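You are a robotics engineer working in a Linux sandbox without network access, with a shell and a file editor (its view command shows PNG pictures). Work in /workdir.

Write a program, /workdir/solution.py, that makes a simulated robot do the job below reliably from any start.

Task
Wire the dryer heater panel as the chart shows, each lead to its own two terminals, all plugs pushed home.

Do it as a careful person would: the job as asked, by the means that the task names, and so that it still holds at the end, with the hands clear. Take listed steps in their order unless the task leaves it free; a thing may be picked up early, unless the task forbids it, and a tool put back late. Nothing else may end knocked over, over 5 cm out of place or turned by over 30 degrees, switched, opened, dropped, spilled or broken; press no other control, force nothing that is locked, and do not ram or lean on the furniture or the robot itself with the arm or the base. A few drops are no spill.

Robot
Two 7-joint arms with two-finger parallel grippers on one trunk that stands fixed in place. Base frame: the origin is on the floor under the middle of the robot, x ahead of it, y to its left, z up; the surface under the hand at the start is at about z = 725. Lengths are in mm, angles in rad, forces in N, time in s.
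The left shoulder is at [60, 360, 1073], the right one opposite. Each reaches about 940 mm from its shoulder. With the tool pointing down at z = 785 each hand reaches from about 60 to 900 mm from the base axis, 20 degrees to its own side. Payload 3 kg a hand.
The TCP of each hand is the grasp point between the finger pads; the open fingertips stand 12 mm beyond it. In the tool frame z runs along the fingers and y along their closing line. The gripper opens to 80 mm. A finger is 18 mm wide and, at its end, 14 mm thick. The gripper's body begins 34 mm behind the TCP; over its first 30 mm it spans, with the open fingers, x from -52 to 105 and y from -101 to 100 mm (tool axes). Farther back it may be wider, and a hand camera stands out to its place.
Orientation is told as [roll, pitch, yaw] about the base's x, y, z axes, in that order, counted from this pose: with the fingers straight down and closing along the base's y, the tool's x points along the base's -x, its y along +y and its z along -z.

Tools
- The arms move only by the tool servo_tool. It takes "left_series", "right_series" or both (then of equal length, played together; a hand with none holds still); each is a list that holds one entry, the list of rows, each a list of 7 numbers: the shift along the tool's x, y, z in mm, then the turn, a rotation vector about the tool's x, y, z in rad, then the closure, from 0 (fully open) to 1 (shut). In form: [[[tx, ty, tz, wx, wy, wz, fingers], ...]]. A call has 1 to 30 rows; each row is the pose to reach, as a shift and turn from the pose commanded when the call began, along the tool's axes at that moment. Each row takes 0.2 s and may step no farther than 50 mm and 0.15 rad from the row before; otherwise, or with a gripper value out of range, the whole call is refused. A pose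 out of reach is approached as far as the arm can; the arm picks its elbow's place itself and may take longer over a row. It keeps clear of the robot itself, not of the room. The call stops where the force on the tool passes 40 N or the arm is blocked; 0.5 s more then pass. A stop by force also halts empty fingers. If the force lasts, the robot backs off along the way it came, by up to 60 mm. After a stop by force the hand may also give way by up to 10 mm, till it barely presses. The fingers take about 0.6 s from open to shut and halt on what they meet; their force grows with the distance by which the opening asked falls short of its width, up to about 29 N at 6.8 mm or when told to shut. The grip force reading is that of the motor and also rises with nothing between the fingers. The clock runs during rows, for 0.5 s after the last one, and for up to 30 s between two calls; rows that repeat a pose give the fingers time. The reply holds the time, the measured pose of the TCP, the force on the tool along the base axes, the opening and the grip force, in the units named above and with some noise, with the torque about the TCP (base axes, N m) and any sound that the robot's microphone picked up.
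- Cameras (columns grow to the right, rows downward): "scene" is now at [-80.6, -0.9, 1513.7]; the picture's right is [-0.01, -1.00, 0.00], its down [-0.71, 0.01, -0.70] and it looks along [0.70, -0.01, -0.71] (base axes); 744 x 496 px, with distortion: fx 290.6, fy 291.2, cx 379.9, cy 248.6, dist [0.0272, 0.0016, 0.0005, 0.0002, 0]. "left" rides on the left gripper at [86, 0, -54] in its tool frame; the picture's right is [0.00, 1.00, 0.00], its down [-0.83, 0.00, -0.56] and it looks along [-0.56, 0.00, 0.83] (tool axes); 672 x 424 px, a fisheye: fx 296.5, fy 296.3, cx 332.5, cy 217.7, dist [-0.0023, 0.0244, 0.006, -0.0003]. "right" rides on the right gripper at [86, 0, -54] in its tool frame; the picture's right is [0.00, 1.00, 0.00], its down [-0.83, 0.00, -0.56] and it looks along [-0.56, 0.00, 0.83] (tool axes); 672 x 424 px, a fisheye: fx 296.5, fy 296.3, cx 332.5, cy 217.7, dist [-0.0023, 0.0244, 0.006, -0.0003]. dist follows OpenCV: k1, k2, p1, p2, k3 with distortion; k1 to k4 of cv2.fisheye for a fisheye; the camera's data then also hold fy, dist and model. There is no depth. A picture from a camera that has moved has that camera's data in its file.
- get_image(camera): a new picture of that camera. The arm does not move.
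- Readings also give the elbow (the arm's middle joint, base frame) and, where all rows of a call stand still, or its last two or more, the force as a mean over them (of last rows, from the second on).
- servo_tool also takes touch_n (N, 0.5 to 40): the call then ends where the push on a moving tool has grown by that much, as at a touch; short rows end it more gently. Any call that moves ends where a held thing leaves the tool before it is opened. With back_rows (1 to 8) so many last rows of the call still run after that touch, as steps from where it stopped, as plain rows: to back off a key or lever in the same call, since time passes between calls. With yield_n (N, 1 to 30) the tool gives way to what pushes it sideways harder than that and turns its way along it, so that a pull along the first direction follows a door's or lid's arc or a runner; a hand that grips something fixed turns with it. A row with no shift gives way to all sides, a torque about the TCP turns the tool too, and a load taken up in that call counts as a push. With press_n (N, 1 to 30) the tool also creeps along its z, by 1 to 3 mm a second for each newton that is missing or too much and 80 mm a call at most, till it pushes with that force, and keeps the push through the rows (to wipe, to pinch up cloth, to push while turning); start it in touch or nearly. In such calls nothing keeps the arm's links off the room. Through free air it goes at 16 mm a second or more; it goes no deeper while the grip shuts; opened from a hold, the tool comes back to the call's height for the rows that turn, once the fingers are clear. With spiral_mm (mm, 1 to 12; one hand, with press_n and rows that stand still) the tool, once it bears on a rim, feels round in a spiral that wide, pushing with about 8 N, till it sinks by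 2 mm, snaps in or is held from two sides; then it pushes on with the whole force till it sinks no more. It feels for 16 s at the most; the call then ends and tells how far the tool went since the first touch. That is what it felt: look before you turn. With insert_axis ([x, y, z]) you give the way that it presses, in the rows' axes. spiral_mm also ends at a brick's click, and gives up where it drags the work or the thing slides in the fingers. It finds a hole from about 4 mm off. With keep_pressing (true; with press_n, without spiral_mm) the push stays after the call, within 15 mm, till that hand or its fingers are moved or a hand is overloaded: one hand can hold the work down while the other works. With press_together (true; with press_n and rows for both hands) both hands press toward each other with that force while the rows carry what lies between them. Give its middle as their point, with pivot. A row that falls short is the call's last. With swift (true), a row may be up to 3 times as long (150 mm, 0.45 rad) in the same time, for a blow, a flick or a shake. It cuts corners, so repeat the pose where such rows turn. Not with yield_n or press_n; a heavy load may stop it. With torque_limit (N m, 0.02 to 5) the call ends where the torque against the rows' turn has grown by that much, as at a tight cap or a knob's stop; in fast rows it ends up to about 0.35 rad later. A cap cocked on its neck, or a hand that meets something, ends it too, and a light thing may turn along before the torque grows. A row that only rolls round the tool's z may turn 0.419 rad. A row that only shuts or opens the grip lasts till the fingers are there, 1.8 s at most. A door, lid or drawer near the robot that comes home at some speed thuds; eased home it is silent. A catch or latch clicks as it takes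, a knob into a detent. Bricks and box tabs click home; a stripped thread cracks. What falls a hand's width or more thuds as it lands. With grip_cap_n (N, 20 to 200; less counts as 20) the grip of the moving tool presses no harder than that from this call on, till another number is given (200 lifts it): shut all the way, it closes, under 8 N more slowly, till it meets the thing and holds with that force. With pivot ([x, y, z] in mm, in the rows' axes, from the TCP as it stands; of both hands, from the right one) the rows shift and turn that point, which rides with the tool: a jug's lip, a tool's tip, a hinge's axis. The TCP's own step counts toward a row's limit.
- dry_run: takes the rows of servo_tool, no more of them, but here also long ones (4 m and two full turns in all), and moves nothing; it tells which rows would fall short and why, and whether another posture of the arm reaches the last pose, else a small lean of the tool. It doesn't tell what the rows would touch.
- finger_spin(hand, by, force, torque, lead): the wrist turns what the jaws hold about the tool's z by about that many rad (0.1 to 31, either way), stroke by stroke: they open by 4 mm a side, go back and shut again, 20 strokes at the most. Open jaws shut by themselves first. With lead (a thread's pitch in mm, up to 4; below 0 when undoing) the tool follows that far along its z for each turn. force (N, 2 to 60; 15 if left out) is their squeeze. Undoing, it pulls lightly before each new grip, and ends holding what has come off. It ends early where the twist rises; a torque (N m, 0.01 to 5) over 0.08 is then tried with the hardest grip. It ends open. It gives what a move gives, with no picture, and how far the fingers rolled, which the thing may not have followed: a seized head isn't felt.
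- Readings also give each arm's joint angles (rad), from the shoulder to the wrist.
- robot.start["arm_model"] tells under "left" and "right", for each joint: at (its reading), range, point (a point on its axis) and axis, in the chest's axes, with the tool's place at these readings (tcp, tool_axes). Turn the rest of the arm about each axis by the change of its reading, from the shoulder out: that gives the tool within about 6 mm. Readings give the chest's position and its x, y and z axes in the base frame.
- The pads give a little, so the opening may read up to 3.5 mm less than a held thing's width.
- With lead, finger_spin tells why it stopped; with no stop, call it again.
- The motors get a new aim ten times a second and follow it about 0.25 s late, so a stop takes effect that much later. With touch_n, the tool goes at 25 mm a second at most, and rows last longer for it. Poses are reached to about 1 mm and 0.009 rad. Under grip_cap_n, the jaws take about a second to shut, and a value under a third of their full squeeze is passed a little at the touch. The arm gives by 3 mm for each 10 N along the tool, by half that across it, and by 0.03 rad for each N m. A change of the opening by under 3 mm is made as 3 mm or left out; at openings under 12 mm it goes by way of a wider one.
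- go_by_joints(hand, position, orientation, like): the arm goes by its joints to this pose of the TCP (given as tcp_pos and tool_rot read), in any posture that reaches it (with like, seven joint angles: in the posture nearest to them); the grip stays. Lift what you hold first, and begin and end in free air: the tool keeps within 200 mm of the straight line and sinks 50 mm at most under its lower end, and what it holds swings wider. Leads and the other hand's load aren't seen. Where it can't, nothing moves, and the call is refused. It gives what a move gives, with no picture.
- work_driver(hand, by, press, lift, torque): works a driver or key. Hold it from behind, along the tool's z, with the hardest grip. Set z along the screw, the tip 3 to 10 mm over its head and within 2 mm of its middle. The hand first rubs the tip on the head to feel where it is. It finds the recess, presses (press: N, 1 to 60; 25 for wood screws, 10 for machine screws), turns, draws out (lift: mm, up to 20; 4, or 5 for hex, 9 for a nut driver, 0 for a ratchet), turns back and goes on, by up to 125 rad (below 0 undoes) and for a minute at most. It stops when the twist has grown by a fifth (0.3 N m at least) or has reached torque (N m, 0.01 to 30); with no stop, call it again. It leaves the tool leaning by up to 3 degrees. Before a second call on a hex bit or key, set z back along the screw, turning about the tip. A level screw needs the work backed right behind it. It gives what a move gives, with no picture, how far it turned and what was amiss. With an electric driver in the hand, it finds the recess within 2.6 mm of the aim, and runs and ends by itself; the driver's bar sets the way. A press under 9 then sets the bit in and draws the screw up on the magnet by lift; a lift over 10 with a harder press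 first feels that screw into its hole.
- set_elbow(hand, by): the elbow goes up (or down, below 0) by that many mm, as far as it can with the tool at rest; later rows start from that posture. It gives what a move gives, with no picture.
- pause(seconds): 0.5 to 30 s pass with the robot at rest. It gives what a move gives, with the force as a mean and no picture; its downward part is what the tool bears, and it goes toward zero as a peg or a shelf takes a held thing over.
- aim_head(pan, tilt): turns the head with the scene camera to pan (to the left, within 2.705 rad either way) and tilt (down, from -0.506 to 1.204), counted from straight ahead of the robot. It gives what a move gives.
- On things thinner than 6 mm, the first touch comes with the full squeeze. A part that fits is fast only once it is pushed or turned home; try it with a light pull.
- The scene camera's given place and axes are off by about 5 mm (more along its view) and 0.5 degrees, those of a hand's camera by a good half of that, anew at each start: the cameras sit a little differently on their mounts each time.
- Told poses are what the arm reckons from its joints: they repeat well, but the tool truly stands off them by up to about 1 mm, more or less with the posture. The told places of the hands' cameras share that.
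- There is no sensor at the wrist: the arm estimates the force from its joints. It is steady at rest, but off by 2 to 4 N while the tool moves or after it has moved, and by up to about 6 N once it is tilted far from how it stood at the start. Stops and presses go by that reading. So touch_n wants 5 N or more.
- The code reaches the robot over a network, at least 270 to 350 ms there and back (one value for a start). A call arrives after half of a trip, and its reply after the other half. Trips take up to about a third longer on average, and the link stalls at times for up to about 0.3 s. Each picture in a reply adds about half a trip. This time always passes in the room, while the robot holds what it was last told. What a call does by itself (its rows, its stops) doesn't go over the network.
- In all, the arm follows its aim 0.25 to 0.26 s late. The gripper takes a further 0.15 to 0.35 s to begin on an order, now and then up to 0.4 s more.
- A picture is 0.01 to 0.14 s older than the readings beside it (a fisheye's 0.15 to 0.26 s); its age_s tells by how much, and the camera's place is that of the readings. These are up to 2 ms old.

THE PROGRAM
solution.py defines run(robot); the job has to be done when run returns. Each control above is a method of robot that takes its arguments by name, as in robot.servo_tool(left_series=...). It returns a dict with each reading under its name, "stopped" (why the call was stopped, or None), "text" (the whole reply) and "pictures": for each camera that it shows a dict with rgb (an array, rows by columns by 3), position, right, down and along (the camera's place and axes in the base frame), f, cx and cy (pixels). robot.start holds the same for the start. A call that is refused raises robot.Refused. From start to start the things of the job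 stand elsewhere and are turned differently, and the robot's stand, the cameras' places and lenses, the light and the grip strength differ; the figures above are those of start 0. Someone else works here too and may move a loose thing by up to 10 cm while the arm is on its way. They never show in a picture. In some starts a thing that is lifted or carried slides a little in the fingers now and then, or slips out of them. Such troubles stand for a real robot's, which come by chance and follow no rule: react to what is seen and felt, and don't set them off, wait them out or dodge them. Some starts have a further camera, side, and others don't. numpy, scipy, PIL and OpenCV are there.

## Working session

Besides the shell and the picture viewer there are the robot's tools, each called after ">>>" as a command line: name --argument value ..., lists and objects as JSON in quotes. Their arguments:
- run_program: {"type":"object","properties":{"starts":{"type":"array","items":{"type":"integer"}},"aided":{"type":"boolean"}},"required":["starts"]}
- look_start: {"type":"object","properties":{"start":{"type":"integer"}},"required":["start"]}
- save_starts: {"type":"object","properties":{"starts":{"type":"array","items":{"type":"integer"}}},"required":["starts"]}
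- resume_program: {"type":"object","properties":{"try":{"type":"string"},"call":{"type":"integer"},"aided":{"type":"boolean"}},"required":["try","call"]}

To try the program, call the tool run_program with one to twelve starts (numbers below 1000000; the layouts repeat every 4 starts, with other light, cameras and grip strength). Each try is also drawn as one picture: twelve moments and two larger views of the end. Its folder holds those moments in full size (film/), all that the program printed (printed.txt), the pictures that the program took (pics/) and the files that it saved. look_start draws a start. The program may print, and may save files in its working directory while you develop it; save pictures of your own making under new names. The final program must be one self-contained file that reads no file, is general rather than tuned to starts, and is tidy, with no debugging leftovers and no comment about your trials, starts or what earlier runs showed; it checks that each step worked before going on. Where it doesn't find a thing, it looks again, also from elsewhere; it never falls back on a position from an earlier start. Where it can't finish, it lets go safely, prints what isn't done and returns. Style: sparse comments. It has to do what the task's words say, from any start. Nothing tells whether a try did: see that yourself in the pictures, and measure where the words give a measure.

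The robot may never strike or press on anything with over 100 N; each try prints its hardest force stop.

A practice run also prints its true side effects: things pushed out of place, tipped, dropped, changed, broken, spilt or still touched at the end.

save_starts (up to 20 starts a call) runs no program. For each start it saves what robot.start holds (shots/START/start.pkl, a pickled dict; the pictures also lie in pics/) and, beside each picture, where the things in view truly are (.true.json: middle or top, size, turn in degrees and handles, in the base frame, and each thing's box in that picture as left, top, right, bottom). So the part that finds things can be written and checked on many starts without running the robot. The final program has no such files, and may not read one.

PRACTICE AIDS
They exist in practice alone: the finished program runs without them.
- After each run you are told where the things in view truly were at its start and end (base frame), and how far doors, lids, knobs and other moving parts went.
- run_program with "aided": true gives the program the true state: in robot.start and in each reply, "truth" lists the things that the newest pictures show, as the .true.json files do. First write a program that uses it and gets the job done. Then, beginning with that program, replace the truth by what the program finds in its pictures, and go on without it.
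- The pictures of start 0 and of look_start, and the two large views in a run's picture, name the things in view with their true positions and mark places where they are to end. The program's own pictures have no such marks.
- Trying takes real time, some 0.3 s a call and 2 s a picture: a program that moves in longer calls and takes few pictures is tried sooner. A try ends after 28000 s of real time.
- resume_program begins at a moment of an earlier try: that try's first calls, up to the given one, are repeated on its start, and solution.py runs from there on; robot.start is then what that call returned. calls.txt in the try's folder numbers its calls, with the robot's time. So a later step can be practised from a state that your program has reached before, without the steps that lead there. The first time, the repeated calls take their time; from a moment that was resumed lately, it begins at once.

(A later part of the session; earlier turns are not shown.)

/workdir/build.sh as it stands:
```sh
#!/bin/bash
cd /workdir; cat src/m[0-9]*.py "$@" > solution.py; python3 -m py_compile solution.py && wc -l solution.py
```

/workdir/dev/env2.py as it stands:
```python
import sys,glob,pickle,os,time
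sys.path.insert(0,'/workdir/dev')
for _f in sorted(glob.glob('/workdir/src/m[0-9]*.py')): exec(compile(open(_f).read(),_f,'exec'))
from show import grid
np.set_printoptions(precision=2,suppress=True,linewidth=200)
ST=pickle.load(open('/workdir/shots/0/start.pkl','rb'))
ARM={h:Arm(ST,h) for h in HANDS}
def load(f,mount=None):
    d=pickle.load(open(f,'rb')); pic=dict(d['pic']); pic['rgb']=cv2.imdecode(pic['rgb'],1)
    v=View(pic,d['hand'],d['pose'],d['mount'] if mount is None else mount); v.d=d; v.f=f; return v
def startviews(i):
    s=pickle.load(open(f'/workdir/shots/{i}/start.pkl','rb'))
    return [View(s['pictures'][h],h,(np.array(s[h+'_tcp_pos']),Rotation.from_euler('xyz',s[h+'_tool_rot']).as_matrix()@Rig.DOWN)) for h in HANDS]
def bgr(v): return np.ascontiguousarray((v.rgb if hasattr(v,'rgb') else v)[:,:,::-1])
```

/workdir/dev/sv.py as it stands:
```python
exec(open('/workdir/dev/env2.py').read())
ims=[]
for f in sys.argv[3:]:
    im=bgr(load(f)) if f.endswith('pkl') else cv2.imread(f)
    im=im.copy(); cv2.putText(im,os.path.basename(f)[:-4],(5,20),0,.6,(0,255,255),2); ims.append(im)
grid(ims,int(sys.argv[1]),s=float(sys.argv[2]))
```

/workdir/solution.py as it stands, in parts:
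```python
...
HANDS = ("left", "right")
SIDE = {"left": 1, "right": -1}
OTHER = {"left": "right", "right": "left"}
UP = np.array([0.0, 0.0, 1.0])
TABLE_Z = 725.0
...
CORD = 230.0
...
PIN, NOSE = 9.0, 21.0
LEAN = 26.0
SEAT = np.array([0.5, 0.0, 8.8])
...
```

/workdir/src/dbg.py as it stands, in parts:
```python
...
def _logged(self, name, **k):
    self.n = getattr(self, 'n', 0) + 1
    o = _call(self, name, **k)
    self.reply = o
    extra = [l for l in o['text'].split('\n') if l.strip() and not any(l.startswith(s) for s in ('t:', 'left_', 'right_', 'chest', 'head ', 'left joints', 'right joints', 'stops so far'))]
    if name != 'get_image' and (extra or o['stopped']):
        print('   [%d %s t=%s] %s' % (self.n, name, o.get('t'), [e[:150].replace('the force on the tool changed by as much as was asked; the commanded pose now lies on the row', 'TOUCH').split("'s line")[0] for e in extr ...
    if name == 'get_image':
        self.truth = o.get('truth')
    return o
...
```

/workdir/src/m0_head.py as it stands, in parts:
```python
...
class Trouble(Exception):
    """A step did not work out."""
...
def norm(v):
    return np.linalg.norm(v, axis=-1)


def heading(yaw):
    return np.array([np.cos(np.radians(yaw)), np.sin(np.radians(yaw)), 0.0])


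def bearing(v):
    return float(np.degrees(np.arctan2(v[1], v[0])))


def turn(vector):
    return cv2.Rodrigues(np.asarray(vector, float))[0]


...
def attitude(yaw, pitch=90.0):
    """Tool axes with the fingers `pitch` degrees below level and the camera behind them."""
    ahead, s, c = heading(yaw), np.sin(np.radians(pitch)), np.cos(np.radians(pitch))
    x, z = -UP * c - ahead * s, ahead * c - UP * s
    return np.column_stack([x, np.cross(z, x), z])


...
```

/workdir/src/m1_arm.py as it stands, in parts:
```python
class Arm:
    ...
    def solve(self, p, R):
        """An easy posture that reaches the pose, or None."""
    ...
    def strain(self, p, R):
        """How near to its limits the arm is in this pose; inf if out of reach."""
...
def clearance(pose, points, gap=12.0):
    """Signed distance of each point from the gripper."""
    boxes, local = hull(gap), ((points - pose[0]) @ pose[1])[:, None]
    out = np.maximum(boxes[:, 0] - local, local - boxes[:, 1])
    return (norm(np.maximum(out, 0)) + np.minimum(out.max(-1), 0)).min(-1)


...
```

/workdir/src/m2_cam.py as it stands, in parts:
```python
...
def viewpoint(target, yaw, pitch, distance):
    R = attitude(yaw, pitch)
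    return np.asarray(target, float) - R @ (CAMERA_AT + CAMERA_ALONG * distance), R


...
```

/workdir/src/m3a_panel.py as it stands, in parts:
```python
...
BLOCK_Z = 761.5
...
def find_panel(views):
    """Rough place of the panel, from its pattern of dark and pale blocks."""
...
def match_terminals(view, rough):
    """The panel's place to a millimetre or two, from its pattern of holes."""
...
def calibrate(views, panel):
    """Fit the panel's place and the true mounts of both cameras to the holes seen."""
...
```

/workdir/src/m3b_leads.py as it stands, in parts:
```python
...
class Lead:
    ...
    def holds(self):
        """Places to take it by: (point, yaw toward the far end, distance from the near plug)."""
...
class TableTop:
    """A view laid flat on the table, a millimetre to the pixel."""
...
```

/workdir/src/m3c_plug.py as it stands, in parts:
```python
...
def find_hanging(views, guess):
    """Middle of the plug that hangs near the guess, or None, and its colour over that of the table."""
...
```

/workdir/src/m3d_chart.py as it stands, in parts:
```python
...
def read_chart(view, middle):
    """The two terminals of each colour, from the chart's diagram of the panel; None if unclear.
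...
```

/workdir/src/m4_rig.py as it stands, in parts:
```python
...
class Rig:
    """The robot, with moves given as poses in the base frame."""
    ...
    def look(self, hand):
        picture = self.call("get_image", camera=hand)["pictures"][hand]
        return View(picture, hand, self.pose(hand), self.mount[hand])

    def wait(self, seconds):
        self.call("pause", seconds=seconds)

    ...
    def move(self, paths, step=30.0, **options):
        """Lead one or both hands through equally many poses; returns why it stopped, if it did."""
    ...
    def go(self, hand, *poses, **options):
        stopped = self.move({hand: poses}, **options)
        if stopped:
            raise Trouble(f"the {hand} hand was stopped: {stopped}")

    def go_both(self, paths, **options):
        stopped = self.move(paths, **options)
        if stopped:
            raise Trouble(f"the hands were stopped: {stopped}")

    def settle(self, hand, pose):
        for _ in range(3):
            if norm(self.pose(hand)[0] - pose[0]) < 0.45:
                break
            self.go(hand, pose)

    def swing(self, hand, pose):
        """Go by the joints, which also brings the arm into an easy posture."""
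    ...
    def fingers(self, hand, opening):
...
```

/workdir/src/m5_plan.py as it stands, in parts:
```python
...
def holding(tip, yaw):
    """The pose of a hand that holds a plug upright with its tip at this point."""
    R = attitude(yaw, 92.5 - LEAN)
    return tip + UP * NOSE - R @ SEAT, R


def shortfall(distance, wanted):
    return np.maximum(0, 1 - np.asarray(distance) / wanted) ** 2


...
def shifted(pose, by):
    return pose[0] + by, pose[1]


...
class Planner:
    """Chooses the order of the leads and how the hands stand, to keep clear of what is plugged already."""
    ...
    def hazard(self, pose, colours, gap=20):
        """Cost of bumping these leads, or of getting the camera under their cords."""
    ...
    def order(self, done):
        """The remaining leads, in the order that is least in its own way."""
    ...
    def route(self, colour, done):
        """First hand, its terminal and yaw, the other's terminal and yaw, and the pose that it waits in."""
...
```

```bash
cd /workdir && cat > src/m6_job.py <<'E'
# ---------------------------------------------------------------------- job

class Job:
    def __init__(self, robot):
        self.rig = Rig(robot)
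        self.panel = self.planner = None
        self.wiring = {}
        self.plugged = set()
        self.upright = set()
        self.drop = {}

    def done(self):
        return [colour for colour, pair in self.wiring.items() if self.plugged.issuperset(pair)]

    def holders(self):
        return [h for h in HANDS if self.rig.opening[h] == 0 and self.rig.gap(h) > 0.9]

    # ---- places

    def stage(self):
        """Where plugs change hands: over the bare table in front of the panel."""
        return np.r_[(self.panel.centre - self.panel.R[:, 0] * 172)[:2], TABLE_Z + 70]

    def station(self, hand, back, up, facing, pitch):
        """A pose on the hand's own side of the stage, facing it."""
        yaw = -facing * SIDE[hand]
        return self.stage() - heading(yaw) * back + UP * up, attitude(yaw, pitch)

    def perch(self, hand):
        """The pose in which the free end of the hand's lead hangs at the stage."""
        return self.station(hand, 64, 198, 90, 90) if hand in self.upright else self.station(
            hand, 50, self.drop[hand], 90, 90)

    def rest(self, hand):
        return np.array([520.0, SIDE[hand] * 380, 1000]), attitude(-25 * SIDE[hand], 85)

    def park(self, hand):
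        """Take an empty hand up, back and out of the other's way."""
        rig = self.rig
        p, R = rig.pose(hand)
        if norm(p - self.rest(hand)[0]) > 10:
            if p[2] < 940:
                rig.go(hand, (p - R[:, 2] * 45, R), (np.r_[(p - R[:, 2] * 45)[:2], 950], R), step=12)
            rig.go(hand, self.rest(hand))
            rig.swing(hand, self.rest(hand))

    # ---- survey

    def survey(self):
        """Find the panel, and calibrate both cameras on its terminals."""
        rig = self.rig
        views = [rig.look(h) for h in HANDS]
        rough = find_panel(views)
        for hand in HANDS:
            rig.swing(hand, self.rest(hand))
        for hand in HANDS:
            if rough is None:
                rig.swing(hand, viewpoint([740, 60 * SIDE[hand], BLOCK_Z], -15 * SIDE[hand], 100, 400))
                rough = find_panel([rig.look(hand)])
                rig.swing(hand, self.rest(hand))
        if rough is None:
            raise Trouble("the panel was not found")
        views = []
        for hand in HANDS:
            side = SIDE[hand]
            for aim, yaw, pitch, distance in (([0, 0], -20, 90, 280), ([0, 50], -75, 65, 220),
                                              ([0, 50], 20, 95, 220), ([-30, 70], -40, 110, 190)):
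                target = rough.centre + [aim[0], aim[1] * side, 0]
                pose = viewpoint(target, yaw * side, pitch, distance)
                if rig.arms[hand].solve(*pose) is not None:
                    rig.swing(hand, pose)
                    views.append(rig.look(hand))
            rig.swing(hand, self.rest(hand))
        panel = next(filter(None, (match_terminals(view, rough) for view in views)), None)
        if panel is None:
            raise Trouble("the panel's terminals were not found")
        self.panel, rig.mount = calibrate(views, panel)

    def study_chart(self):
        """Read the chart until two pictures of it agree."""
        rig, readings = self.rig, []
        middle = self.panel.centre + self.panel.R @ [280, 0, 90]
        for views in (((0, 20, 52, 350), (0, -20, 50, 320)), ((20, 60, 58, 400), (-10, 120, 52, 350))):
            for hand in HANDS:
                for yaw, aside, pitch, distance in views:
                    target = middle + [0, aside * SIDE[hand], 10]
                    pose = viewpoint(target, -yaw * SIDE[hand], pitch, distance)
                    if not self.wiring and rig.arms[hand].solve(*pose) is not None:
                        rig.swing(hand, pose)
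                        reading = read_chart(rig.look(hand), middle)
                        self.wiring = reading if reading in readings else {}
                        readings += [reading] if reading else []
                self.park(hand)
        if not self.wiring:
            raise Trouble("the chart could not be read")
        self.planner = Planner(rig.arms, self.panel, self.wiring)

    # ---- lifting a lead from the table

    def best_hold(self, hand, top, lead):
        """(pose, opening, distance from the plug) of the best way to take a lead, or None."""
        clutter, best = top.clutter(lead), (12, None)
        clutter = np.c_[clutter, np.full(len(clutter), TABLE_Z + 3)]
        for point, yaw, inward in lead.holds():
            pose, opening = (np.r_[point, TABLE_Z + 13], attitude(yaw)), 18 if inward else 26
            cost = (inward > 0) + inward / 60 + abs(yaw) / 180 + self.rig.arms[hand].strain(*pose)
            tips = pose[0] + np.array([[x, y * (opening / 2 + 14), 0] for x in (-9, 9) for y in (-1, 1)]) @ pose[1].T
            cost += 6 * shortfall(self.panel.distance(tips).min(), 5) + 12 * (self.panel.distance(point) == 0)
            cost += 4 * min(1.5, shortfall(clearance(pose, clutter, opening).min(initial=99), 5))
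            cost += 0.3 * self.planner.hazard(pose, self.done(), opening)
            best = min(best, (cost, (pose, opening, inward)), key=price)
        return best[1]

    def find_lead(self, colour):
        """The hand that is to lift this lead, and its hold."""
        rig = self.rig
        for ahead, aside, yaw, pitch in ((-15, 320, -5, 105), (-150, 90, -60, 105), (60, 400, 25, 110),
                                         (170, 120, -30, 100)):
            for hand in HANDS:
                middle = self.panel.centre + [ahead, SIDE[hand] * aside, TABLE_Z - BLOCK_Z]
                pose = viewpoint(middle, yaw * SIDE[hand], pitch, 320)
                if rig.arms[hand].solve(*pose) is None:
                    continue
                rig.fingers(hand, 80)
                rig.swing(hand, pose)
                top = TableTop(rig.look(hand), self.panel, middle, (250, 260))
                lead = top.lead(colour)
                hold = lead and self.best_hold(hand, top, lead)
                if hold:
                    return hand, hold
                rig.swing(hand, self.rest(hand))
        raise Trouble(f"the {colour} lead was not found")

    def lift(self, colour):
        """Take a lead from the table by one end; returns the hand."""
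        rig = self.rig
        hand, hold = self.find_lead(colour)
        rig.swing(hand, shifted(hold[0], UP * 200))
        for _ in range(4):
            pose = hold[0]
            rig.go(hand, shifted(pose, UP * 150))
            top = TableTop(rig.look(hand), self.panel, pose[0] + heading(bearing(-pose[1][:, 0])) * 40, (160, 160))
            lead = top.lead(colour, 70)
            hold = lead and self.best_hold(hand, top, lead)
            if not hold:
                raise Trouble(f"the {colour} lead is no longer where it was")
            if norm(hold[0][0] - pose[0]) < 25:
                break
        pose, rig.opening[hand], inward = hold
        rig.go(hand, shifted(pose, UP * 150), shifted(pose, UP * 16), step=20)
        rig.move({hand: [shifted(pose, -UP * 3)]}, step=2, touch_n=12)
        rig.go(hand, shifted(rig.pose(hand), UP * (0.3 if inward else 1.6)))
        if not inward:
            rig.fingers(hand, 15)
        gap = rig.fingers(hand, 0)
        if not (0.9 < gap < 4.5 if inward else 8.5 < gap < 13.5):
            rig.fingers(hand, 26)
            raise Trouble(f"the fingers missed the {colour} lead")
        self.drop[hand] = max(CORD + 24 - inward, 195) if inward else CORD + 4
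        return hand

    def raise_to_stage(self, hand):
        rig, place = self.rig, self.perch(hand)
        p, R = rig.pose(hand)
        if norm(p[:2] - self.stage()[:2]) > 90:
            height = 1030 if self.panel.distance(p) > 0 else 1090
            rig.go(hand, (np.r_[p[:2], height], R), (np.r_[place[0][0], p[1], height], R), step=18)
        rig.go(hand, place, step=18)

    def lay_down(self, hand):
        """Lay the hanging lead on the table, on the hand's own side."""
        rig, start = self.rig, self.panel.centre + [-130, SIDE[hand] * 330, 0]
        R = attitude(180 * 0)
        rig.go(hand, (np.r_[start[0] + 220, start[1], 1030], R), (np.r_[start[0] + 220, start[1], 965], R),
               (np.r_[start[:2], TABLE_Z + 40], R), step=15)
        self.release(hand)

    def release(self, hand, opening=30):
        self.rig.fingers(hand, opening)
        self.upright.discard(hand)

    # ---- taking the hanging plug

    def locate(self, hand):
        """Middle of the hanging plug, from two pictures of this hand and one of the other."""
        rig = self.rig
        rig.opening[hand] = 80
        if norm(rig.pose(hand)[0] - self.stage()) > 200:
            rig.swing(hand, self.station(hand, 190, 140, 85, 80))
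        for up in (70, 90, 60):
            watch, views = self.station(hand, 90, up, 85, 80), []
            for aside in (30, -30):
                rig.go(hand, shifted(watch, watch[1][:, 1] * aside * SIDE[hand]), step=20)
                rig.wait(1 if views else 2.5)
                views.append(rig.look(hand))
            middle, tints = find_hanging([*views, rig.look(OTHER[hand])], self.stage())
            if middle is not None:
                return middle, tints
        raise Trouble("no plug hangs where it should")

    def take(self, hand):
        """Grip the hanging plug pin down; the hand leans and keeps to one side so that it spares the cord."""
        rig, yaw = self.rig, -85 * SIDE[hand]
        ahead, left = heading(yaw), heading(yaw + 90)
        middle, _ = self.locate(hand)
        R = turn(ahead * np.radians(10) * SIDE[hand]) @ attitude(yaw, 90 - LEAN)
        goal = (middle - R @ SEAT - left * 11 * SIDE[hand], R)
        rig.opening[hand] = 64
        rig.go(hand, shifted(goal, -ahead * 60))
        rig.go(hand, goal, step=8)
        rig.settle(hand, goal)
        if not 8.5 < rig.fingers(hand, 0) < 13:
            self.release(hand, 64)
            rig.go(hand, shifted(goal, -ahead * 60), step=15)
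            raise Trouble("the fingers missed the hanging plug")
        self.upright.add(hand)

    def swap(self, low):
        """The lower hand rises; the other sinks and lets its end hang."""
        rig, high = self.rig, OTHER[low]
        rig.go_both({low: [self.station(low, 70, 30, 85, 68), self.station(low, 70, 120, 88, 78), self.perch(low)],
                     high: [self.station(high, *s) for s in ((70, 170, 90, 85), (70, 100, 85, 75), (45, 45, 85, 70))]},
                    step=15)
        self.release(high, 80)

    # ---- plugging in

    def push_in(self, hand, terminal, yaw):
        """Push the held plug home, feeling for the hole nearby if it is missed."""
        rig, socket = self.rig, self.panel.sockets[terminal]
        for ahead, left in ((0, 0), (3.5, 0), (-3.5, 0), (0, 3), (0, -3), (7, 0), (-7, 0)):
            level = holding(socket + heading(yaw) * ahead + heading(yaw + 90) * left, yaw)
            rig.go(hand, shifted(level, UP * 8), step=10)
            rig.settle(hand, shifted(level, UP * 8))
            heard = len(rig.sounds)
            for force, depth in ((25, 28), (34, 38)):
                rig.move({hand: [shifted(level, -UP * depth)]}, step=1.25, touch_n=force)
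                if "snap" in rig.sounds[heard:]:
                    self.plugged.add(terminal)
                    return
                if rig.pose(hand)[0][2] > level[0][2] - 4:
                    break
            rig.go(hand, (np.r_[rig.pose(hand)[0][:2], level[0][2] + 8], level[1]), step=5)
            if hand not in self.holders():
                break
        raise Trouble(f"the plug did not go into terminal {terminal + 1}")

    def let_go(self, hand):
        self.rig.go(hand, self.rig.pose(hand), step=4)
        self.release(hand, 22)
        self.park(hand)

    def plug_both(self, colour, low):
        """Carry both plugs from the stage to their terminals."""
        rig, sockets, high = self.rig, self.panel.sockets, OTHER[low]
        first, a, yaw, b, later, waiting = self.planner.route(colour, self.done())
        second = OTHER[first]
        rig.go_both({low: [self.station(low, 70, 30, 85, 68), self.station(low, 72, 170, 80, 70)],
                     high: [self.station(high, 70, 175, 90, 85), self.station(high, 72, 170, 80, 70)]}, step=15)
        rig.go_both({first: [holding(sockets[a] + UP * h, yaw) for h in (150, 30)],
                     second: [shifted(waiting, UP * 60), waiting]}, step=18)
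        self.push_in(first, a, yaw)
        self.let_go(first)
        height = np.clip(np.sqrt(max(165 ** 2 - norm(sockets[b] - sockets[a]) ** 2, 0)) - PIN, 40, 95)
        rig.go(second, holding(sockets[b] + UP * height, later), step=12)
        self.push_in(second, b, later)
        self.let_go(second)

    # ---- one lead

    def connect(self, colour):
        holder = self.lift(colour)
        self.raise_to_stage(holder)
        self.take(OTHER[holder])
        if holder not in self.upright:
            self.swap(OTHER[holder])
            self.take(holder)
            holder = OTHER[holder]
        self.plug_both(colour, OTHER[holder])

    def work(self):
        self.survey()
        self.study_chart()
        for colour in self.planner.order([]):
            self.connect(colour)


def run(robot):
    Job(robot).work()
E
cat > dev/x4.py <<'E'
# logging against the truth; the truth steers nothing
def _wrap(cls,name,before=None,after=None):
    f=getattr(cls,name)
    def g(self,*a,**k):
        if before: before(self,*a,**k)
        r=f(self,*a,**k)
        if after: after(self,r,*a,**k)
        return r
    setattr(cls,name,g)
def _plugs(rig,colour): return [t for t in (rig.truth or []) if t['name']==colour+' plug']
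def _held(job,hand,tag):
    rig=job.rig; rig.look(hand,tag); p,R=rig.pose(hand); T=_plugs(rig,rig.note)
    if T:
        t=min(T,key=lambda t:norm(t['centre']-p)); m=R.T@(t['centre']-p); d=m-SEAT
        print('  ',tag,hand,'ahead %.1f left %.1f down %.1f'%(-.9*d[0]+.44*d[2],d[1],.44*d[0]+.9*d[2]),'tilt',t.get('tilt'),'gap',rig.gap(hand))
def _start(job,colour):
    job.rig.note=colour; print('=====',colour,job.rig.n,job.rig.reading['t'])
_wrap(Job,'connect',_start,lambda j,r,c:_inspect(j))
def _inspect(j):
    for h,y in (('left',60),('right',-60)):
        j.rig.fingers(h,80); j.rig.swing(h,viewpoint(j.panel.centre+[0,y,0],-10*SIDE[h],95,300)); j.rig.look(h,'inspect'); j.park(h)
def _located(job,r,hand):
    T=_plugs(job.rig,job.rig.note); t=min(T,key=lambda t:t['centre'][2]) if T else None
    print('   hang',hand,r[0]-job.stage(),'err',t and r[0]-t['centre'],'tilt',t and t.get('tilt'),np.round(find_hanging.info[0]*100),np.round(find_hanging.info[1]*100))
_wrap(Job,'locate',None,_located)
_wrap(Job,'take',None,lambda j,r,h:_held(j,h,'taken'))
def _hover(j,h,t,y): _held(j,h,'hover')
_wrap(Job,'push_in',_hover,lambda j,r,h,t,y:print('   in',t+1,h,y,'depth',holding(j.panel.sockets[t],y)[0]-j.rig.pose(h)[0]))
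_wrap(Job,'lift',None,lambda j,r,c:print('   lifted',r,j.rig.pose(r)[0],j.rig.gap(r),j.drop[r]))
_wrap(Job,'study_chart',None,lambda j,r:print(j.panel.centre,j.wiring,j.rig.n))
E
python3 - <<'E'
s=open('/workdir/src/dbg.py').read()
s=s.replace("    if name != 'get_image' and (extra or o['stopped']):","    if 'heard: snap' in extra: extra=[e for e in extra if 'snap' not in e and 'as much as was asked' not in e]\n    extra=[e for e in extra if 'as much as was asked' not in e or k.get('touch_n')!=12]\n    if name != 'get_image' and extra:")
open('/workdir/src/dbg.py','w').write(s)
E
./build.sh src/dbg.py dev/x4.py
```

```text
1144 solution.py
```

>>> run_program --starts '[0,1,2,3]' --aided true

```text
start 0: the program crashed; ended at 72 s after 35 calls; force stops 0; side effects: none; picture: runs/019_start0/film.png
truly, at the start (base frame, mm): red lead middle [766.0, -244.0, 728.0]; red plug middle [640.0, -283.0, 730.0], turned -173.0 degrees; red plug middle [882.0, -177.0, 730.0], turned -150.0 degrees; orange lead middle [742.0, 393.0, 728.0]; orange plug middle [609.0, 413.0, 730.0], turned 178.0 degrees; orange plug middle [875.0, 374.0, 730.0], turned 164.0 degrees; yellow lead middle [787.0, 302.0, 728.0]; yellow plug middle [652.0, 296.0, 730.0], turned -171.0 degrees; yellow plug middle [921.0, 309.0, 730.0], turned 176.0 degrees; blue lead middle [694.0, 272.0, 728.0]; blue plug middle [559.0, 267.0, 730.0], turned -170.0 degrees; blue plug middle [828.0, 278.0, 730.0], turned 177.0 degrees; purple lead middle [790.0, -241.0, 729.0]; purple plug middle [658.0, -212.0, 730.0], turned 160.0 degrees; purple plug middle [923.0, -261.0, 730.0], turned -174.0 degrees; white lead middle [792.0, -363.0, 728.0]
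truly, at the end (base frame, mm): red lead middle [766.0, -244.0, 728.0]; red plug middle [640.0, -283.0, 730.0], turned -173.0 degrees; red plug middle [882.0, -177.0, 730.0], turned -150.0 degrees; orange lead middle [742.0, 393.0, 728.0]; orange plug middle [609.0, 413.0, 730.0], turned 178.0 degrees; orange plug middle [875.0, 374.0, 730.0], turned 164.0 degrees; yellow lead middle [787.0, 302.0, 728.0]; yellow plug middle [652.0, 296.0, 730.0], turned -171.0 degrees; yellow plug middle [921.0, 309.0, 730.0], turned 176.0 degrees; blue lead middle [694.0, 272.0, 728.0]; blue plug middle [559.0, 267.0, 730.0], turned -170.0 degrees; blue plug middle [828.0, 278.0, 730.0], turned 177.0 degrees; purple lead middle [790.0, -241.0, 729.0]; purple plug middle [658.0, -212.0, 730.0], turned 160.0 degrees; purple plug middle [923.0, -261.0, 730.0], turned -174.0 degrees; white lead middle [792.0, -363.0, 728.0]
[739.2  29.4 762.1] {'red': (1, 2), 'orange': (3, 10), 'yellow': (5, 11), 'blue': (4, 9), 'purple': (7, 8), 'white': (0, 6)} 28
===== purple 28 58.5
Traceback (most recent call last):
  File "solution.py", line 1076, in run
    Job(robot).work()
    ~~~~~~~~~~~~~~~^^
  File "solution.py", line 1072, in work
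    self.connect(colour)
    ~~~~~~~~~~~~^^^^^^^^
  File "solution.py", line 1120, in g
    r=f(self,*a,**k)
  File "solution.py", line 1059, in connect
    holder = self.lift(colour)
  File "solution.py", line 1120, in g
    r=f(self,*a,**k)
  File "solution.py", line 924, in lift
    hand, hold = self.find_lead(colour)
                 ~~~~~~~~~~~~~~^^^^^^^^
  File "solution.py", line 915, in find_lead
    hold = lead and self.best_hold(hand, top, lead)
                    ~~~~~~~~~~~~~~^^^^^^^^^^^^^^^^^
  File "solution.py", line 895, in best_hold
    cost += 6 * shortfall(self.panel.distance(tips).min(), 5) + 12 * (self.panel.distance(point) == 0)
                                                                      ~~~~~~~~~~~~~~~~~~~^^^^^^^
  File "solution.py", line 245, in distance
    local = (np.asarray(points) - self.centre) @ self.R
             ~~~~~~~~~~~~~~~~~~~^~~~~~~~~~~~~
ValueError: operands could not be broadcast together with shapes (2,) (3,)

start 1: the program crashed; ended at 67 s after 33 calls; force stops 0; side effects: none; picture: runs/019_start1/film.png
truly, at the start (base frame, mm): red lead middle [771.0, -229.0, 729.0]; red plug middle [646.0, -280.0, 730.0], turned -166.0 degrees; red plug middle [895.0, -177.0, 730.0], turned -156.0 degrees; orange lead middle [770.0, 429.0, 728.0]; orange plug middle [636.0, 444.0, 730.0], turned -180.0 degrees; orange plug middle [904.0, 416.0, 730.0], turned 167.0 degrees; yellow lead middle [689.0, 289.0, 728.0]; yellow plug middle [554.0, 296.0, 730.0], turned -177.0 degrees; yellow plug middle [823.0, 283.0, 730.0], turned 170.0 degrees; blue lead middle [754.0, 327.0, 728.0]; blue plug middle [619.0, 333.0, 730.0], turned -175.0 degrees; blue plug middle [889.0, 323.0, 730.0], turned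 172.0 degrees; purple lead middle [765.0, -235.0, 728.0]; purple plug middle [632.0, -218.0, 730.0], turned -171.0 degrees; purple plug middle [898.0, -251.0, 730.0], turned 172.0 degrees; white lead middle [678.0, -359.0, 728.0]
truly, at the end (base frame, mm): red lead middle [771.0, -229.0, 729.0]; red plug middle [646.0, -280.0, 730.0], turned -166.0 degrees; red plug middle [895.0, -177.0, 730.0], turned -156.0 degrees; orange lead middle [770.0, 429.0, 728.0]; orange plug middle [636.0, 444.0, 730.0], turned -180.0 degrees; orange plug middle [904.0, 416.0, 730.0], turned 167.0 degrees; yellow lead middle [689.0, 289.0, 728.0]; yellow plug middle [554.0, 296.0, 730.0], turned -177.0 degrees; yellow plug middle [823.0, 283.0, 730.0], turned 170.0 degrees; blue lead middle [754.0, 327.0, 728.0]; blue plug middle [619.0, 333.0, 730.0], turned -175.0 degrees; blue plug middle [889.0, 323.0, 730.0], turned 172.0 degrees; purple lead middle [765.0, -235.0, 728.0]; purple plug middle [632.0, -218.0, 730.0], turned -171.0 degrees; purple plug middle [898.0, -251.0, 730.0], turned 172.0 degrees; white lead middle [678.0, -359.0, 728.0]
[740.3  29.1 760.8] {'red': (1, 2), 'orange': (3, 10), 'yellow': (5, 11), 'blue': (4, 9), 'purple': (7, 8), 'white': (0, 6)} 26
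===== purple 26 53.8
Traceback (most recent call last):
  File "solution.py", line 1076, in run
    Job(robot).work()
    ~~~~~~~~~~~~~~~^^
  File "solution.py", line 1072, in work
    self.connect(colour)
    ~~~~~~~~~~~~^^^^^^^^
  File "solution.py", line 1120, in g
    r=f(self,*a,**k)
  File "solution.py", line 1059, in connect
    holder = self.lift(colour)
  File "solution.py", line 1120, in g
    r=f(self,*a,**k)
  File "solution.py", line 924, in lift
    hand, hold = self.find_lead(colour)
                 ~~~~~~~~~~~~~~^^^^^^^^
  File "solution.py", line 915, in find_lead
    hold = lead and self.best_hold(hand, top, lead)
                    ~~~~~~~~~~~~~~^^^^^^^^^^^^^^^^^
  File "solution.py", line 895, in best_hold
    cost += 6 * shortfall(self.panel.distance(tips).min(), 5) + 12 * (self.panel.distance(point) == 0)
                                                                      ~~~~~~~~~~~~~~~~~~~^^^^^^^
  File "solution.py", line 245, in distance
    local = (np.asarray(points) - self.centre) @ self.R
             ~~~~~~~~~~~~~~~~~~~^~~~~~~~~~~~~
ValueError: operands could not be broadcast together with shapes (2,) (3,)

start 2: the program crashed; ended at 66 s after 33 calls; force stops 0; side effects: none; picture: runs/019_start2/film.png
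truly, at the start (base frame, mm): red lead middle [756.0, -323.0, 729.0]; red plug middle [631.0, -273.0, 730.0], turned 160.0 degrees; red plug middle [883.0, -367.0, 730.0], turned 164.0 degrees; orange lead middle [797.0, 425.0, 728.0]; orange plug middle [662.0, 429.0, 730.0], turned -175.0 degrees; orange plug middle [932.0, 421.0, 730.0], turned 171.0 degrees; yellow lead middle [703.0, 267.0, 728.0]; yellow plug middle [570.0, 246.0, 730.0], turned -165.0 degrees; yellow plug middle [836.0, 288.0, 730.0], turned -178.0 degrees; blue lead middle [772.0, 308.0, 728.0]; blue plug middle [638.0, 325.0, 730.0], turned -180.0 degrees; blue plug middle [906.0, 292.0, 730.0], turned 167.0 degrees; purple lead middle [679.0, -211.0, 728.0]; purple plug middle [548.0, -180.0, 730.0], turned 173.0 degrees; purple plug middle [811.0, -241.0, 730.0], turned 160.0 degrees; white lead middle [773.0, -304.0, 728.0]
truly, at the end (base frame, mm): red lead middle [756.0, -323.0, 729.0]; red plug middle [631.0, -273.0, 730.0], turned 160.0 degrees; red plug middle [883.0, -367.0, 730.0], turned 164.0 degrees; orange lead middle [797.0, 425.0, 728.0]; orange plug middle [662.0, 429.0, 730.0], turned -175.0 degrees; orange plug middle [932.0, 421.0, 730.0], turned 171.0 degrees; yellow lead middle [703.0, 267.0, 728.0]; yellow plug middle [570.0, 246.0, 730.0], turned -165.0 degrees; yellow plug middle [836.0, 288.0, 730.0], turned -178.0 degrees; blue lead middle [772.0, 308.0, 728.0]; blue plug middle [638.0, 325.0, 730.0], turned -180.0 degrees; blue plug middle [906.0, 292.0, 730.0], turned 167.0 degrees; purple lead middle [679.0, -211.0, 728.0]; purple plug middle [548.0, -180.0, 730.0], turned 173.0 degrees; purple plug middle [811.0, -241.0, 730.0], turned 160.0 degrees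; white lead middle [773.0, -304.0, 728.0]
[740.4  29.3 761.6] {'red': (1, 2), 'orange': (3, 10), 'yellow': (5, 11), 'blue': (4, 9), 'purple': (7, 8), 'white': (0, 6)} 26
===== purple 26 52.3
Traceback (most recent call last):
  File "solution.py", line 1076, in run
    Job(robot).work()
    ~~~~~~~~~~~~~~~^^
  File "solution.py", line 1072, in work
    self.connect(colour)
    ~~~~~~~~~~~~^^^^^^^^
  File "solution.py", line 1120, in g
    r=f(self,*a,**k)
  File "solution.py", line 1059, in connect
    holder = self.lift(colour)
  File "solution.py", line 1120, in g
    r=f(self,*a,**k)
  File "solution.py", line 924, in lift
    hand, hold = self.find_lead(colour)
                 ~~~~~~~~~~~~~~^^^^^^^^
  File "solution.py", line 915, in find_lead
    hold = lead and self.best_hold(hand, top, lead)
                    ~~~~~~~~~~~~~~^^^^^^^^^^^^^^^^^
  File "solution.py", line 895, in best_hold
    cost += 6 * shortfall(self.panel.distance(tips).min(), 5) + 12 * (self.panel.distance(point) == 0)
                                                                      ~~~~~~~~~~~~~~~~~~~^^^^^^^
  File "solution.py", line 245, in distance
    local = (np.asarray(points) - self.centre) @ self.R
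             ~~~~~~~~~~~~~~~~~~~^~~~~~~~~~~~~
ValueError: operands could not be broadcast together with shapes (2,) (3,)

start 3: the program crashed; ended at 67 s after 33 calls; force stops 0; side effects: none; picture: runs/019_start3/film.png
truly, at the start (base frame, mm): red lead middle [679.0, -275.0, 728.0]; red plug middle [545.0, -266.0, 730.0], turned -177.0 degrees; red plug middle [814.0, -281.0, 730.0], turned 172.0 degrees; orange lead middle [766.0, 412.0, 728.0]; orange plug middle [635.0, 443.0, 730.0], turned 173.0 degrees; orange plug middle [898.0, 383.0, 730.0], turned 160.0 degrees; yellow lead middle [751.0, 272.0, 728.0]; yellow plug middle [620.0, 303.0, 730.0], turned 173.0 degrees; yellow plug middle [882.0, 241.0, 730.0], turned 159.0 degrees; blue lead middle [695.0, 376.0, 728.0]; blue plug middle [572.0, 431.0, 730.0], turned 164.0 degrees; blue plug middle [819.0, 323.0, 730.0], turned 151.0 degrees; purple lead middle [735.0, -226.0, 728.0]; purple plug middle [601.0, -219.0, 730.0], turned -176.0 degrees; purple plug middle [870.0, -232.0, 730.0], turned 170.0 degrees; white lead middle [707.0, -358.0, 728.0]
truly, at the end (base frame, mm): red lead middle [679.0, -275.0, 728.0]; red plug middle [545.0, -266.0, 730.0], turned -177.0 degrees; red plug middle [814.0, -281.0, 730.0], turned 172.0 degrees; orange lead middle [766.0, 412.0, 728.0]; orange plug middle [635.0, 443.0, 730.0], turned 173.0 degrees; orange plug middle [898.0, 383.0, 730.0], turned 160.0 degrees; yellow lead middle [751.0, 272.0, 728.0]; yellow plug middle [620.0, 303.0, 730.0], turned 173.0 degrees; yellow plug middle [882.0, 241.0, 730.0], turned 159.0 degrees; blue lead middle [695.0, 376.0, 728.0]; blue plug middle [572.0, 431.0, 730.0], turned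 164.0 degrees; blue plug middle [819.0, 323.0, 730.0], turned 151.0 degrees; purple lead middle [735.0, -226.0, 728.0]; purple plug middle [601.0, -219.0, 730.0], turned -176.0 degrees; purple plug middle [870.0, -232.0, 730.0], turned 170.0 degrees; white lead middle [707.0, -358.0, 728.0]
[740.8  29.4 761.2] {'red': (1, 2), 'orange': (3, 10), 'yellow': (5, 11), 'blue': (4, 9), 'purple': (7, 8), 'white': (0, 6)} 26
===== purple 26 53.7
Traceback (most recent call last):
  File "solution.py", line 1076, in run
    Job(robot).work()
    ~~~~~~~~~~~~~~~^^
  File "solution.py", line 1072, in work
    self.connect(colour)
    ~~~~~~~~~~~~^^^^^^^^
  File "solution.py", line 1120, in g
    r=f(self,*a,**k)
  File "solution.py", line 1059, in connect
    holder = self.lift(colour)
  File "solution.py", line 1120, in g
    r=f(self,*a,**k)
  File "solution.py", line 924, in lift
    hand, hold = self.find_lead(colour)
                 ~~~~~~~~~~~~~~^^^^^^^^
  File "solution.py", line 915, in find_lead
    hold = lead and self.best_hold(hand, top, lead)
                    ~~~~~~~~~~~~~~^^^^^^^^^^^^^^^^^
  File "solution.py", line 895, in best_hold
    cost += 6 * shortfall(self.panel.distance(tips).min(), 5) + 12 * (self.panel.distance(point) == 0)
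                                                                      ~~~~~~~~~~~~~~~~~~~^^^^^^^
  File "solution.py", line 245, in distance
    local = (np.asarray(points) - self.centre) @ self.R
             ~~~~~~~~~~~~~~~~~~~^~~~~~~~~~~~~
ValueError: operands could not be broadcast together with shapes (2,) (3,)
```

```bash
cd /workdir && sed -i 's/12 \* (self.panel.distance(point) == 0)/12 * (self.panel.distance(pose[0]) == 0)/' src/m6_job.py && cat >> dev/x4.py <<'E'
_run=run
def run(robot):
    import traceback,builtins,io
    log=open('log.txt','w'); real=builtins.print; keep=[]
    def quiet(*a,**k):
        s=io.StringIO(); real(*a,file=s); log.write(s.getvalue()); log.flush(); keep.append(s.getvalue().rstrip())
    globals()['print']=quiet
    try: _run(robot)
    except Exception as e:
        quiet('EXC',' < '.join('%s:%d'%(f.name,f.lineno) for f in traceback.extract_tb(e.__traceback__)[::-1] if f.name!='g'),repr(e)[:300])
    real('\n'.join(l[:200] for l in keep if not l.startswith(('   ','====')) or l.startswith('   ['))[-1200:])
E
./build.sh src/dbg.py dev/x4.py
```

```text
1155 solution.py
```

>>> run_program --starts '[1]' --aided true

```text
start 1: the program ran to its end; ended at 431 s after 214 calls; force stops 2, the hardest at 48 N; side effects: heater white lead a is still touched; heater white lead b is still touched; heater white lead is still touched; picture: runs/020_start1/film.png
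truly, at the start (base frame, mm): red lead middle [771.0, -229.0, 729.0]; red plug middle [646.0, -280.0, 730.0], turned -166.0 degrees; red plug middle [895.0, -177.0, 730.0], turned -156.0 degrees; orange lead middle [770.0, 429.0, 728.0]; orange plug middle [636.0, 444.0, 730.0], turned -180.0 degrees; orange plug middle [904.0, 416.0, 730.0], turned 167.0 degrees; yellow lead middle [689.0, 289.0, 728.0]; yellow plug middle [554.0, 296.0, 730.0], turned -177.0 degrees; yellow plug middle [823.0, 283.0, 730.0], turned 170.0 degrees; blue lead middle [754.0, 327.0, 728.0]; blue plug middle [619.0, 333.0, 730.0], turned -175.0 degrees; blue plug middle [889.0, 323.0, 730.0], turned 172.0 degrees; purple lead middle [765.0, -235.0, 728.0]; purple plug middle [632.0, -218.0, 730.0], turned -171.0 degrees; purple plug middle [898.0, -251.0, 730.0], turned 172.0 degrees; white lead middle [678.0, -359.0, 728.0]
truly, at the end (base frame, mm): red lead middle [768.0, -238.0, 728.0]; red plug middle [641.0, -283.0, 730.0], turned -158.0 degrees; orange lead middle [770.0, 429.0, 728.0]; orange plug middle [636.0, 444.0, 730.0], turned -180.0 degrees; orange plug middle [904.0, 416.0, 730.0], turned 167.0 degrees; yellow lead middle [689.0, 289.0, 728.0]; yellow plug middle [554.0, 296.0, 730.0], turned -177.0 degrees; yellow plug middle [823.0, 283.0, 730.0], turned 170.0 degrees; blue lead middle [744.0, -46.0, 834.0]; blue plug middle [690.0, -101.0, 772.0], turned -49.0 degrees; blue plug middle [790.0, 11.0, 772.0], turned -102.0 degrees; purple lead middle [795.0, 98.0, 841.0]; purple plug middle [790.0, 49.0, 772.0], turned 76.0 degrees; purple plug middle [790.0, 161.0, 772.0], turned 78.0 degrees; white lead middle [570.0, 40.0, 973.0]; white plug middle [570.0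, -18.0, 877.0], turned 91.0 degrees
[740.1  29.3 760.5] {'red': (1, 2), 'orange': (3, 10), 'yellow': (5, 11), 'blue': (4, 9), 'purple': (7, 8), 'white': (0, 6)} 26
   [115 servo_tool t=229.5] ['stopped in row 10 (left hand): the force on the tool passed its limit at 40 N (the readings are from after the stop); the commanded pose is now the me']
   [214 servo_tool t=430.3] ['stopped in row 18 (right hand): the force on the tool passed its limit at 48 N (the readings are from after the stop); the commanded pose is now the m']
EXC go_both:629 < swap:1008 < connect:1063 < work:1072 < run:1076 < run:1152 Trouble('the hands were stopped: stopped in row 18 (right hand): the force on the tool passed its limit at 48 N (the readin
```

```bash
cd /workdir && cat runs/020_start1/log.txt | cut -c1-200
```

```text
[740.1  29.3 760.5] {'red': (1, 2), 'orange': (3, 10), 'yellow': (5, 11), 'blue': (4, 9), 'purple': (7, 8), 'white': (0, 6)} 26
===== purple 26 53.2
   lifted right [ 635.4 -219.9  737.2] 11.2 234.0
   hang left [ 3.1 10.4 -5. ] err [-0.8 -0.2 -1. ] tilt 3 [91. 89. 86.] [92. 89. 87.]
   taken left ahead -1.2 left -0.1 down -0.2 tilt 10 gap 11.2
   hang right [-0.8 20.   9.6] err [-0.7  0.4 -0.4] tilt 3 [75. 68. 85.] [75. 68. 85.]
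   taken right ahead -2.1 left 0.2 down -1.0 tilt 12 gap 11.2
   hover right ahead -2.4 left 0.5 down 0.0 tilt 1 gap 11.2
   in 9 right 70.0 depth [-0.5 -2.2 10.1]
   hover left ahead -1.1 left -0.1 down -0.0 tilt 0 gap 11.2
   in 8 left -90.0 depth [0.2 0.7 9.8]
===== blue 107 215.5
   [115 servo_tool t=229.5] ['stopped in row 10 (left hand): the force on the tool passed its limit at 40 N (the readings are from after the stop); the commanded pose is now the me']
   lifted left [621.7 330.7 738.4] 10.8 234.0
   hang right [  2.1 -11.   -6.1] err [ 0.2 -0.6 -1.1] tilt 3 [93. 80. 89.] [94. 81. 90.]
   taken right ahead 0.1 left -0.4 down 0.2 tilt 10 gap 11.2
   hang left [  5.2 -21.   10.2] err [-0.7 -1.6 -0.8] tilt 3 [94. 83. 89.] [95. 85. 89.]
   taken left ahead -1.7 left 0.4 down 1.3 tilt 11 gap 11.2
   hover right ahead -0.7 left 0.1 down 0.9 tilt 1 gap 11.2
   in 10 right 80.0 depth [ 0.1 -0.5  9.2]
   hover left ahead -1.7 left -0.0 down 0.8 tilt 0 gap 11.2
   in 5 left -40.0 depth [-1.1  0.4  8.4]
===== white 182 369.0
   lifted right [ 548.7 -372.8  737.2] 10.8 234.0
   hang left [ 3.3 13.2 -6.1] err None tilt None [85. 60. 83.] [85. 60. 84.]
   [214 servo_tool t=430.3] ['stopped in row 18 (right hand): the force on the tool passed its limit at 48 N (the readings are from after the stop); the commanded pose is now the m']
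EXC go_both:629 < swap:1008 < connect:1063 < work:1072 < run:1076 < run:1152 Trouble('the hands were stopped: stopped in row 18 (right hand): the force on the tool passed its limit at 48 N (the readin
```

View /workdir/runs/020_start1/film.png

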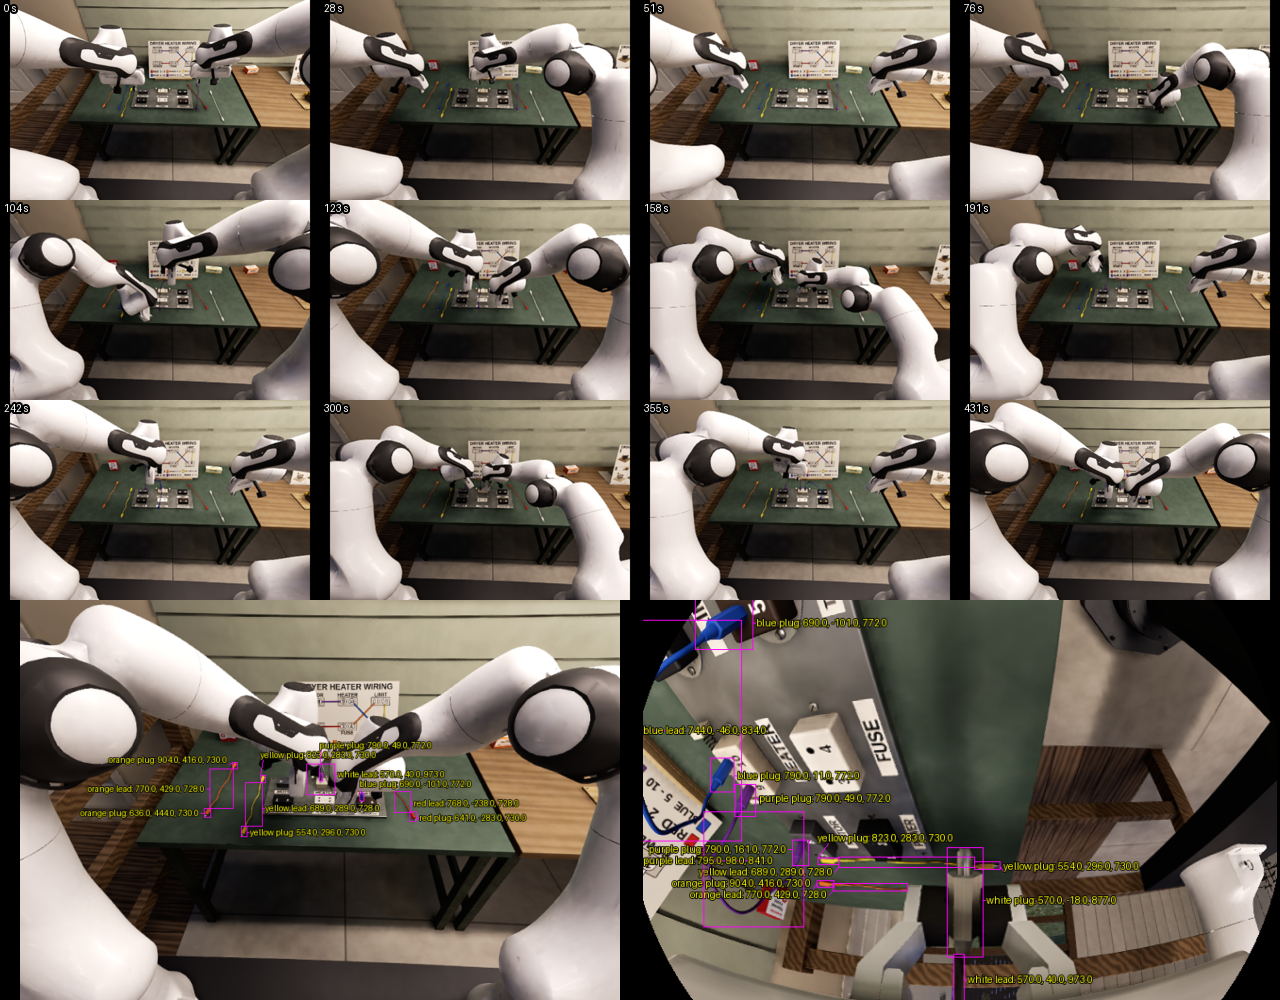

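```bash
cd /workdir && cat > dev/x3.py <<'E'
def run(robot):
    job=Job(robot); rig=job.rig
    np.set_printoptions(precision=2)
    for h in HANDS: print(h, rig.reading[h+'_joint angles'], rig.pose(h)[0], rig.force(h), rig.reading[h+'_wrist_torque'], rig.reading[h+'_elbow'], rig.arms[h].solve(*rig.pose(h)))
    print(robot.start['text'][-600:])
    for h in HANDS: rig.look(h)
E
./build.sh src/dbg.py dev/x3.py
```

```text
1120 solution.py
```

>>> resume_program --try "runs/020_start1" --call 214

```text
start 1: the program ran to its end; ended at 432 s after 2 calls; force stops 2, the hardest at 48 N; side effects: heater white lead a is still touched; heater white lead b is still touched; heater white lead is still touched; picture: runs/021_start1/film.png
truly, at the start (base frame, mm): red lead middle [771.0, -229.0, 729.0]; red plug middle [646.0, -280.0, 730.0], turned -166.0 degrees; red plug middle [895.0, -177.0, 730.0], turned -156.0 degrees; orange lead middle [770.0, 429.0, 728.0]; orange plug middle [636.0, 444.0, 730.0], turned -180.0 degrees; orange plug middle [904.0, 416.0, 730.0], turned 167.0 degrees; yellow lead middle [689.0, 289.0, 728.0]; yellow plug middle [554.0, 296.0, 730.0], turned -177.0 degrees; yellow plug middle [823.0, 283.0, 730.0], turned 170.0 degrees; blue lead middle [754.0, 327.0, 728.0]; blue plug middle [619.0, 333.0, 730.0], turned -175.0 degrees; blue plug middle [889.0, 323.0, 730.0], turned 172.0 degrees; purple lead middle [765.0, -235.0, 728.0]; purple plug middle [632.0, -218.0, 730.0], turned -171.0 degrees; purple plug middle [898.0, -251.0, 730.0], turned 172.0 degrees; white lead middle [678.0, -359.0, 728.0]
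truly, at the end (base frame, mm): red lead middle [768.0, -238.0, 728.0]; red plug middle [641.0, -283.0, 730.0], turned -158.0 degrees; red plug middle [890.0, -182.0, 730.0], turned -160.0 degrees; orange lead middle [770.0, 429.0, 728.0]; orange plug middle [636.0, 444.0, 730.0], turned -180.0 degrees; orange plug middle [904.0, 416.0, 730.0], turned 167.0 degrees; yellow lead middle [689.0, 289.0, 728.0]; yellow plug middle [554.0, 296.0, 730.0], turned -177.0 degrees; yellow plug middle [823.0, 283.0, 730.0], turned 170.0 degrees; blue lead middle [744.0, -46.0, 834.0]; blue plug middle [690.0, -101.0, 772.0], turned -49.0 degrees; blue plug middle [790.0, 11.0, 772.0], turned -102.0 degrees; purple lead middle [795.0, 98.0, 841.0]; purple plug middle [790.0, 49.0, 772.0], turned 76.0 degrees; purple plug middle [790.0, 161.0, 772.0], turned 78.0 degrees; white lead middle [571.0, 40.0, 974.0]
left [0.278, 0.243, 0.222, 2.105, -0.112, 0.853, -1.005] [559.7  97.6 941.8] [-0.2 -1.9 -7.3] [0.44, 0.05, 0.13] [203.0, 300.9, 1360.0] [ 0.2   0.25  0.3   2.1  -0.14  0.86 -0.99]
right [0.082, 0.44, 0.494, 2.145, 0.197, 0.384, -1.155] [568.6 -14.  884.3] [-0.4  1.9  8.7] [0.17, -0.06, 0.06] [257.1, -304.9, 1328.0] [ 0.2   0.42  0.38  2.14  0.32  0.4  -1.24]
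r_force: 41.1
right_joint angles: [0.082, 0.44, 0.494, 2.145, 0.197, 0.384, -1.155]
right_elbow: [257.1, -304.9, 1328.0]
left joints allow a turn about the tool's z of: [3.142, -3.142]
right joints allow a turn about the tool's z of: [2.443, -3.316]
chest position: [-0.1, 0.6, 1073.0]
chest axes: [[1.0, 0.0002, 0.0001], [-0.0002, 1.0, -0.0007], [-0.0001, 0.0007, 1.0]]
head pan, tilt: [0.026, 0.782]
stops so far: 2, the hardest at 48 N
stopped in row 18 (right hand): the force on the tool passed its limit at 48 N (the readings are from after the stop); the commanded pose is now the measured one
```

```bash
cd /workdir && ls runs/020_start1 | tail -8 | tr '\n' ' '; python3 dev/sv.py 2 1.0 runs/021_start1/v000*.pkl $(ls runs/020_start1/*left_taken.pkl | tail -1) $(ls runs/020_start1/*right_locate.pkl | tail -1); python3 - <<'E'
import cv2,glob
f=sorted(glob.glob('/workdir/runs/021_start1/film/*.png'))[-1]; im=cv2.imread(f); print(im.shape)
a=cv2.imread('/workdir/dev/a.png'); c=cv2.resize(im[130:330,280:500],None,fx=3,fy=3,interpolation=cv2.INTER_CUBIC)
import numpy as np
out=np.zeros((a.shape[0]+c.shape[0],a.shape[1],3),np.uint8); out[:a.shape[0]]=a; out[a.shape[0]:,:c.shape[1]]=c; cv2.imwrite('/workdir/dev/a.png',out)
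E
```

```text
v0180_right_inspect.pkl v0185_left_find_lead.pkl v0189_right_find_lead.pkl v0192_right_lift.pkl v0203_left_locate.pkl v0206_left_locate.pkl v0207_right_locate.pkl v0213_left_taken.pkl (400, 640, 3)
```

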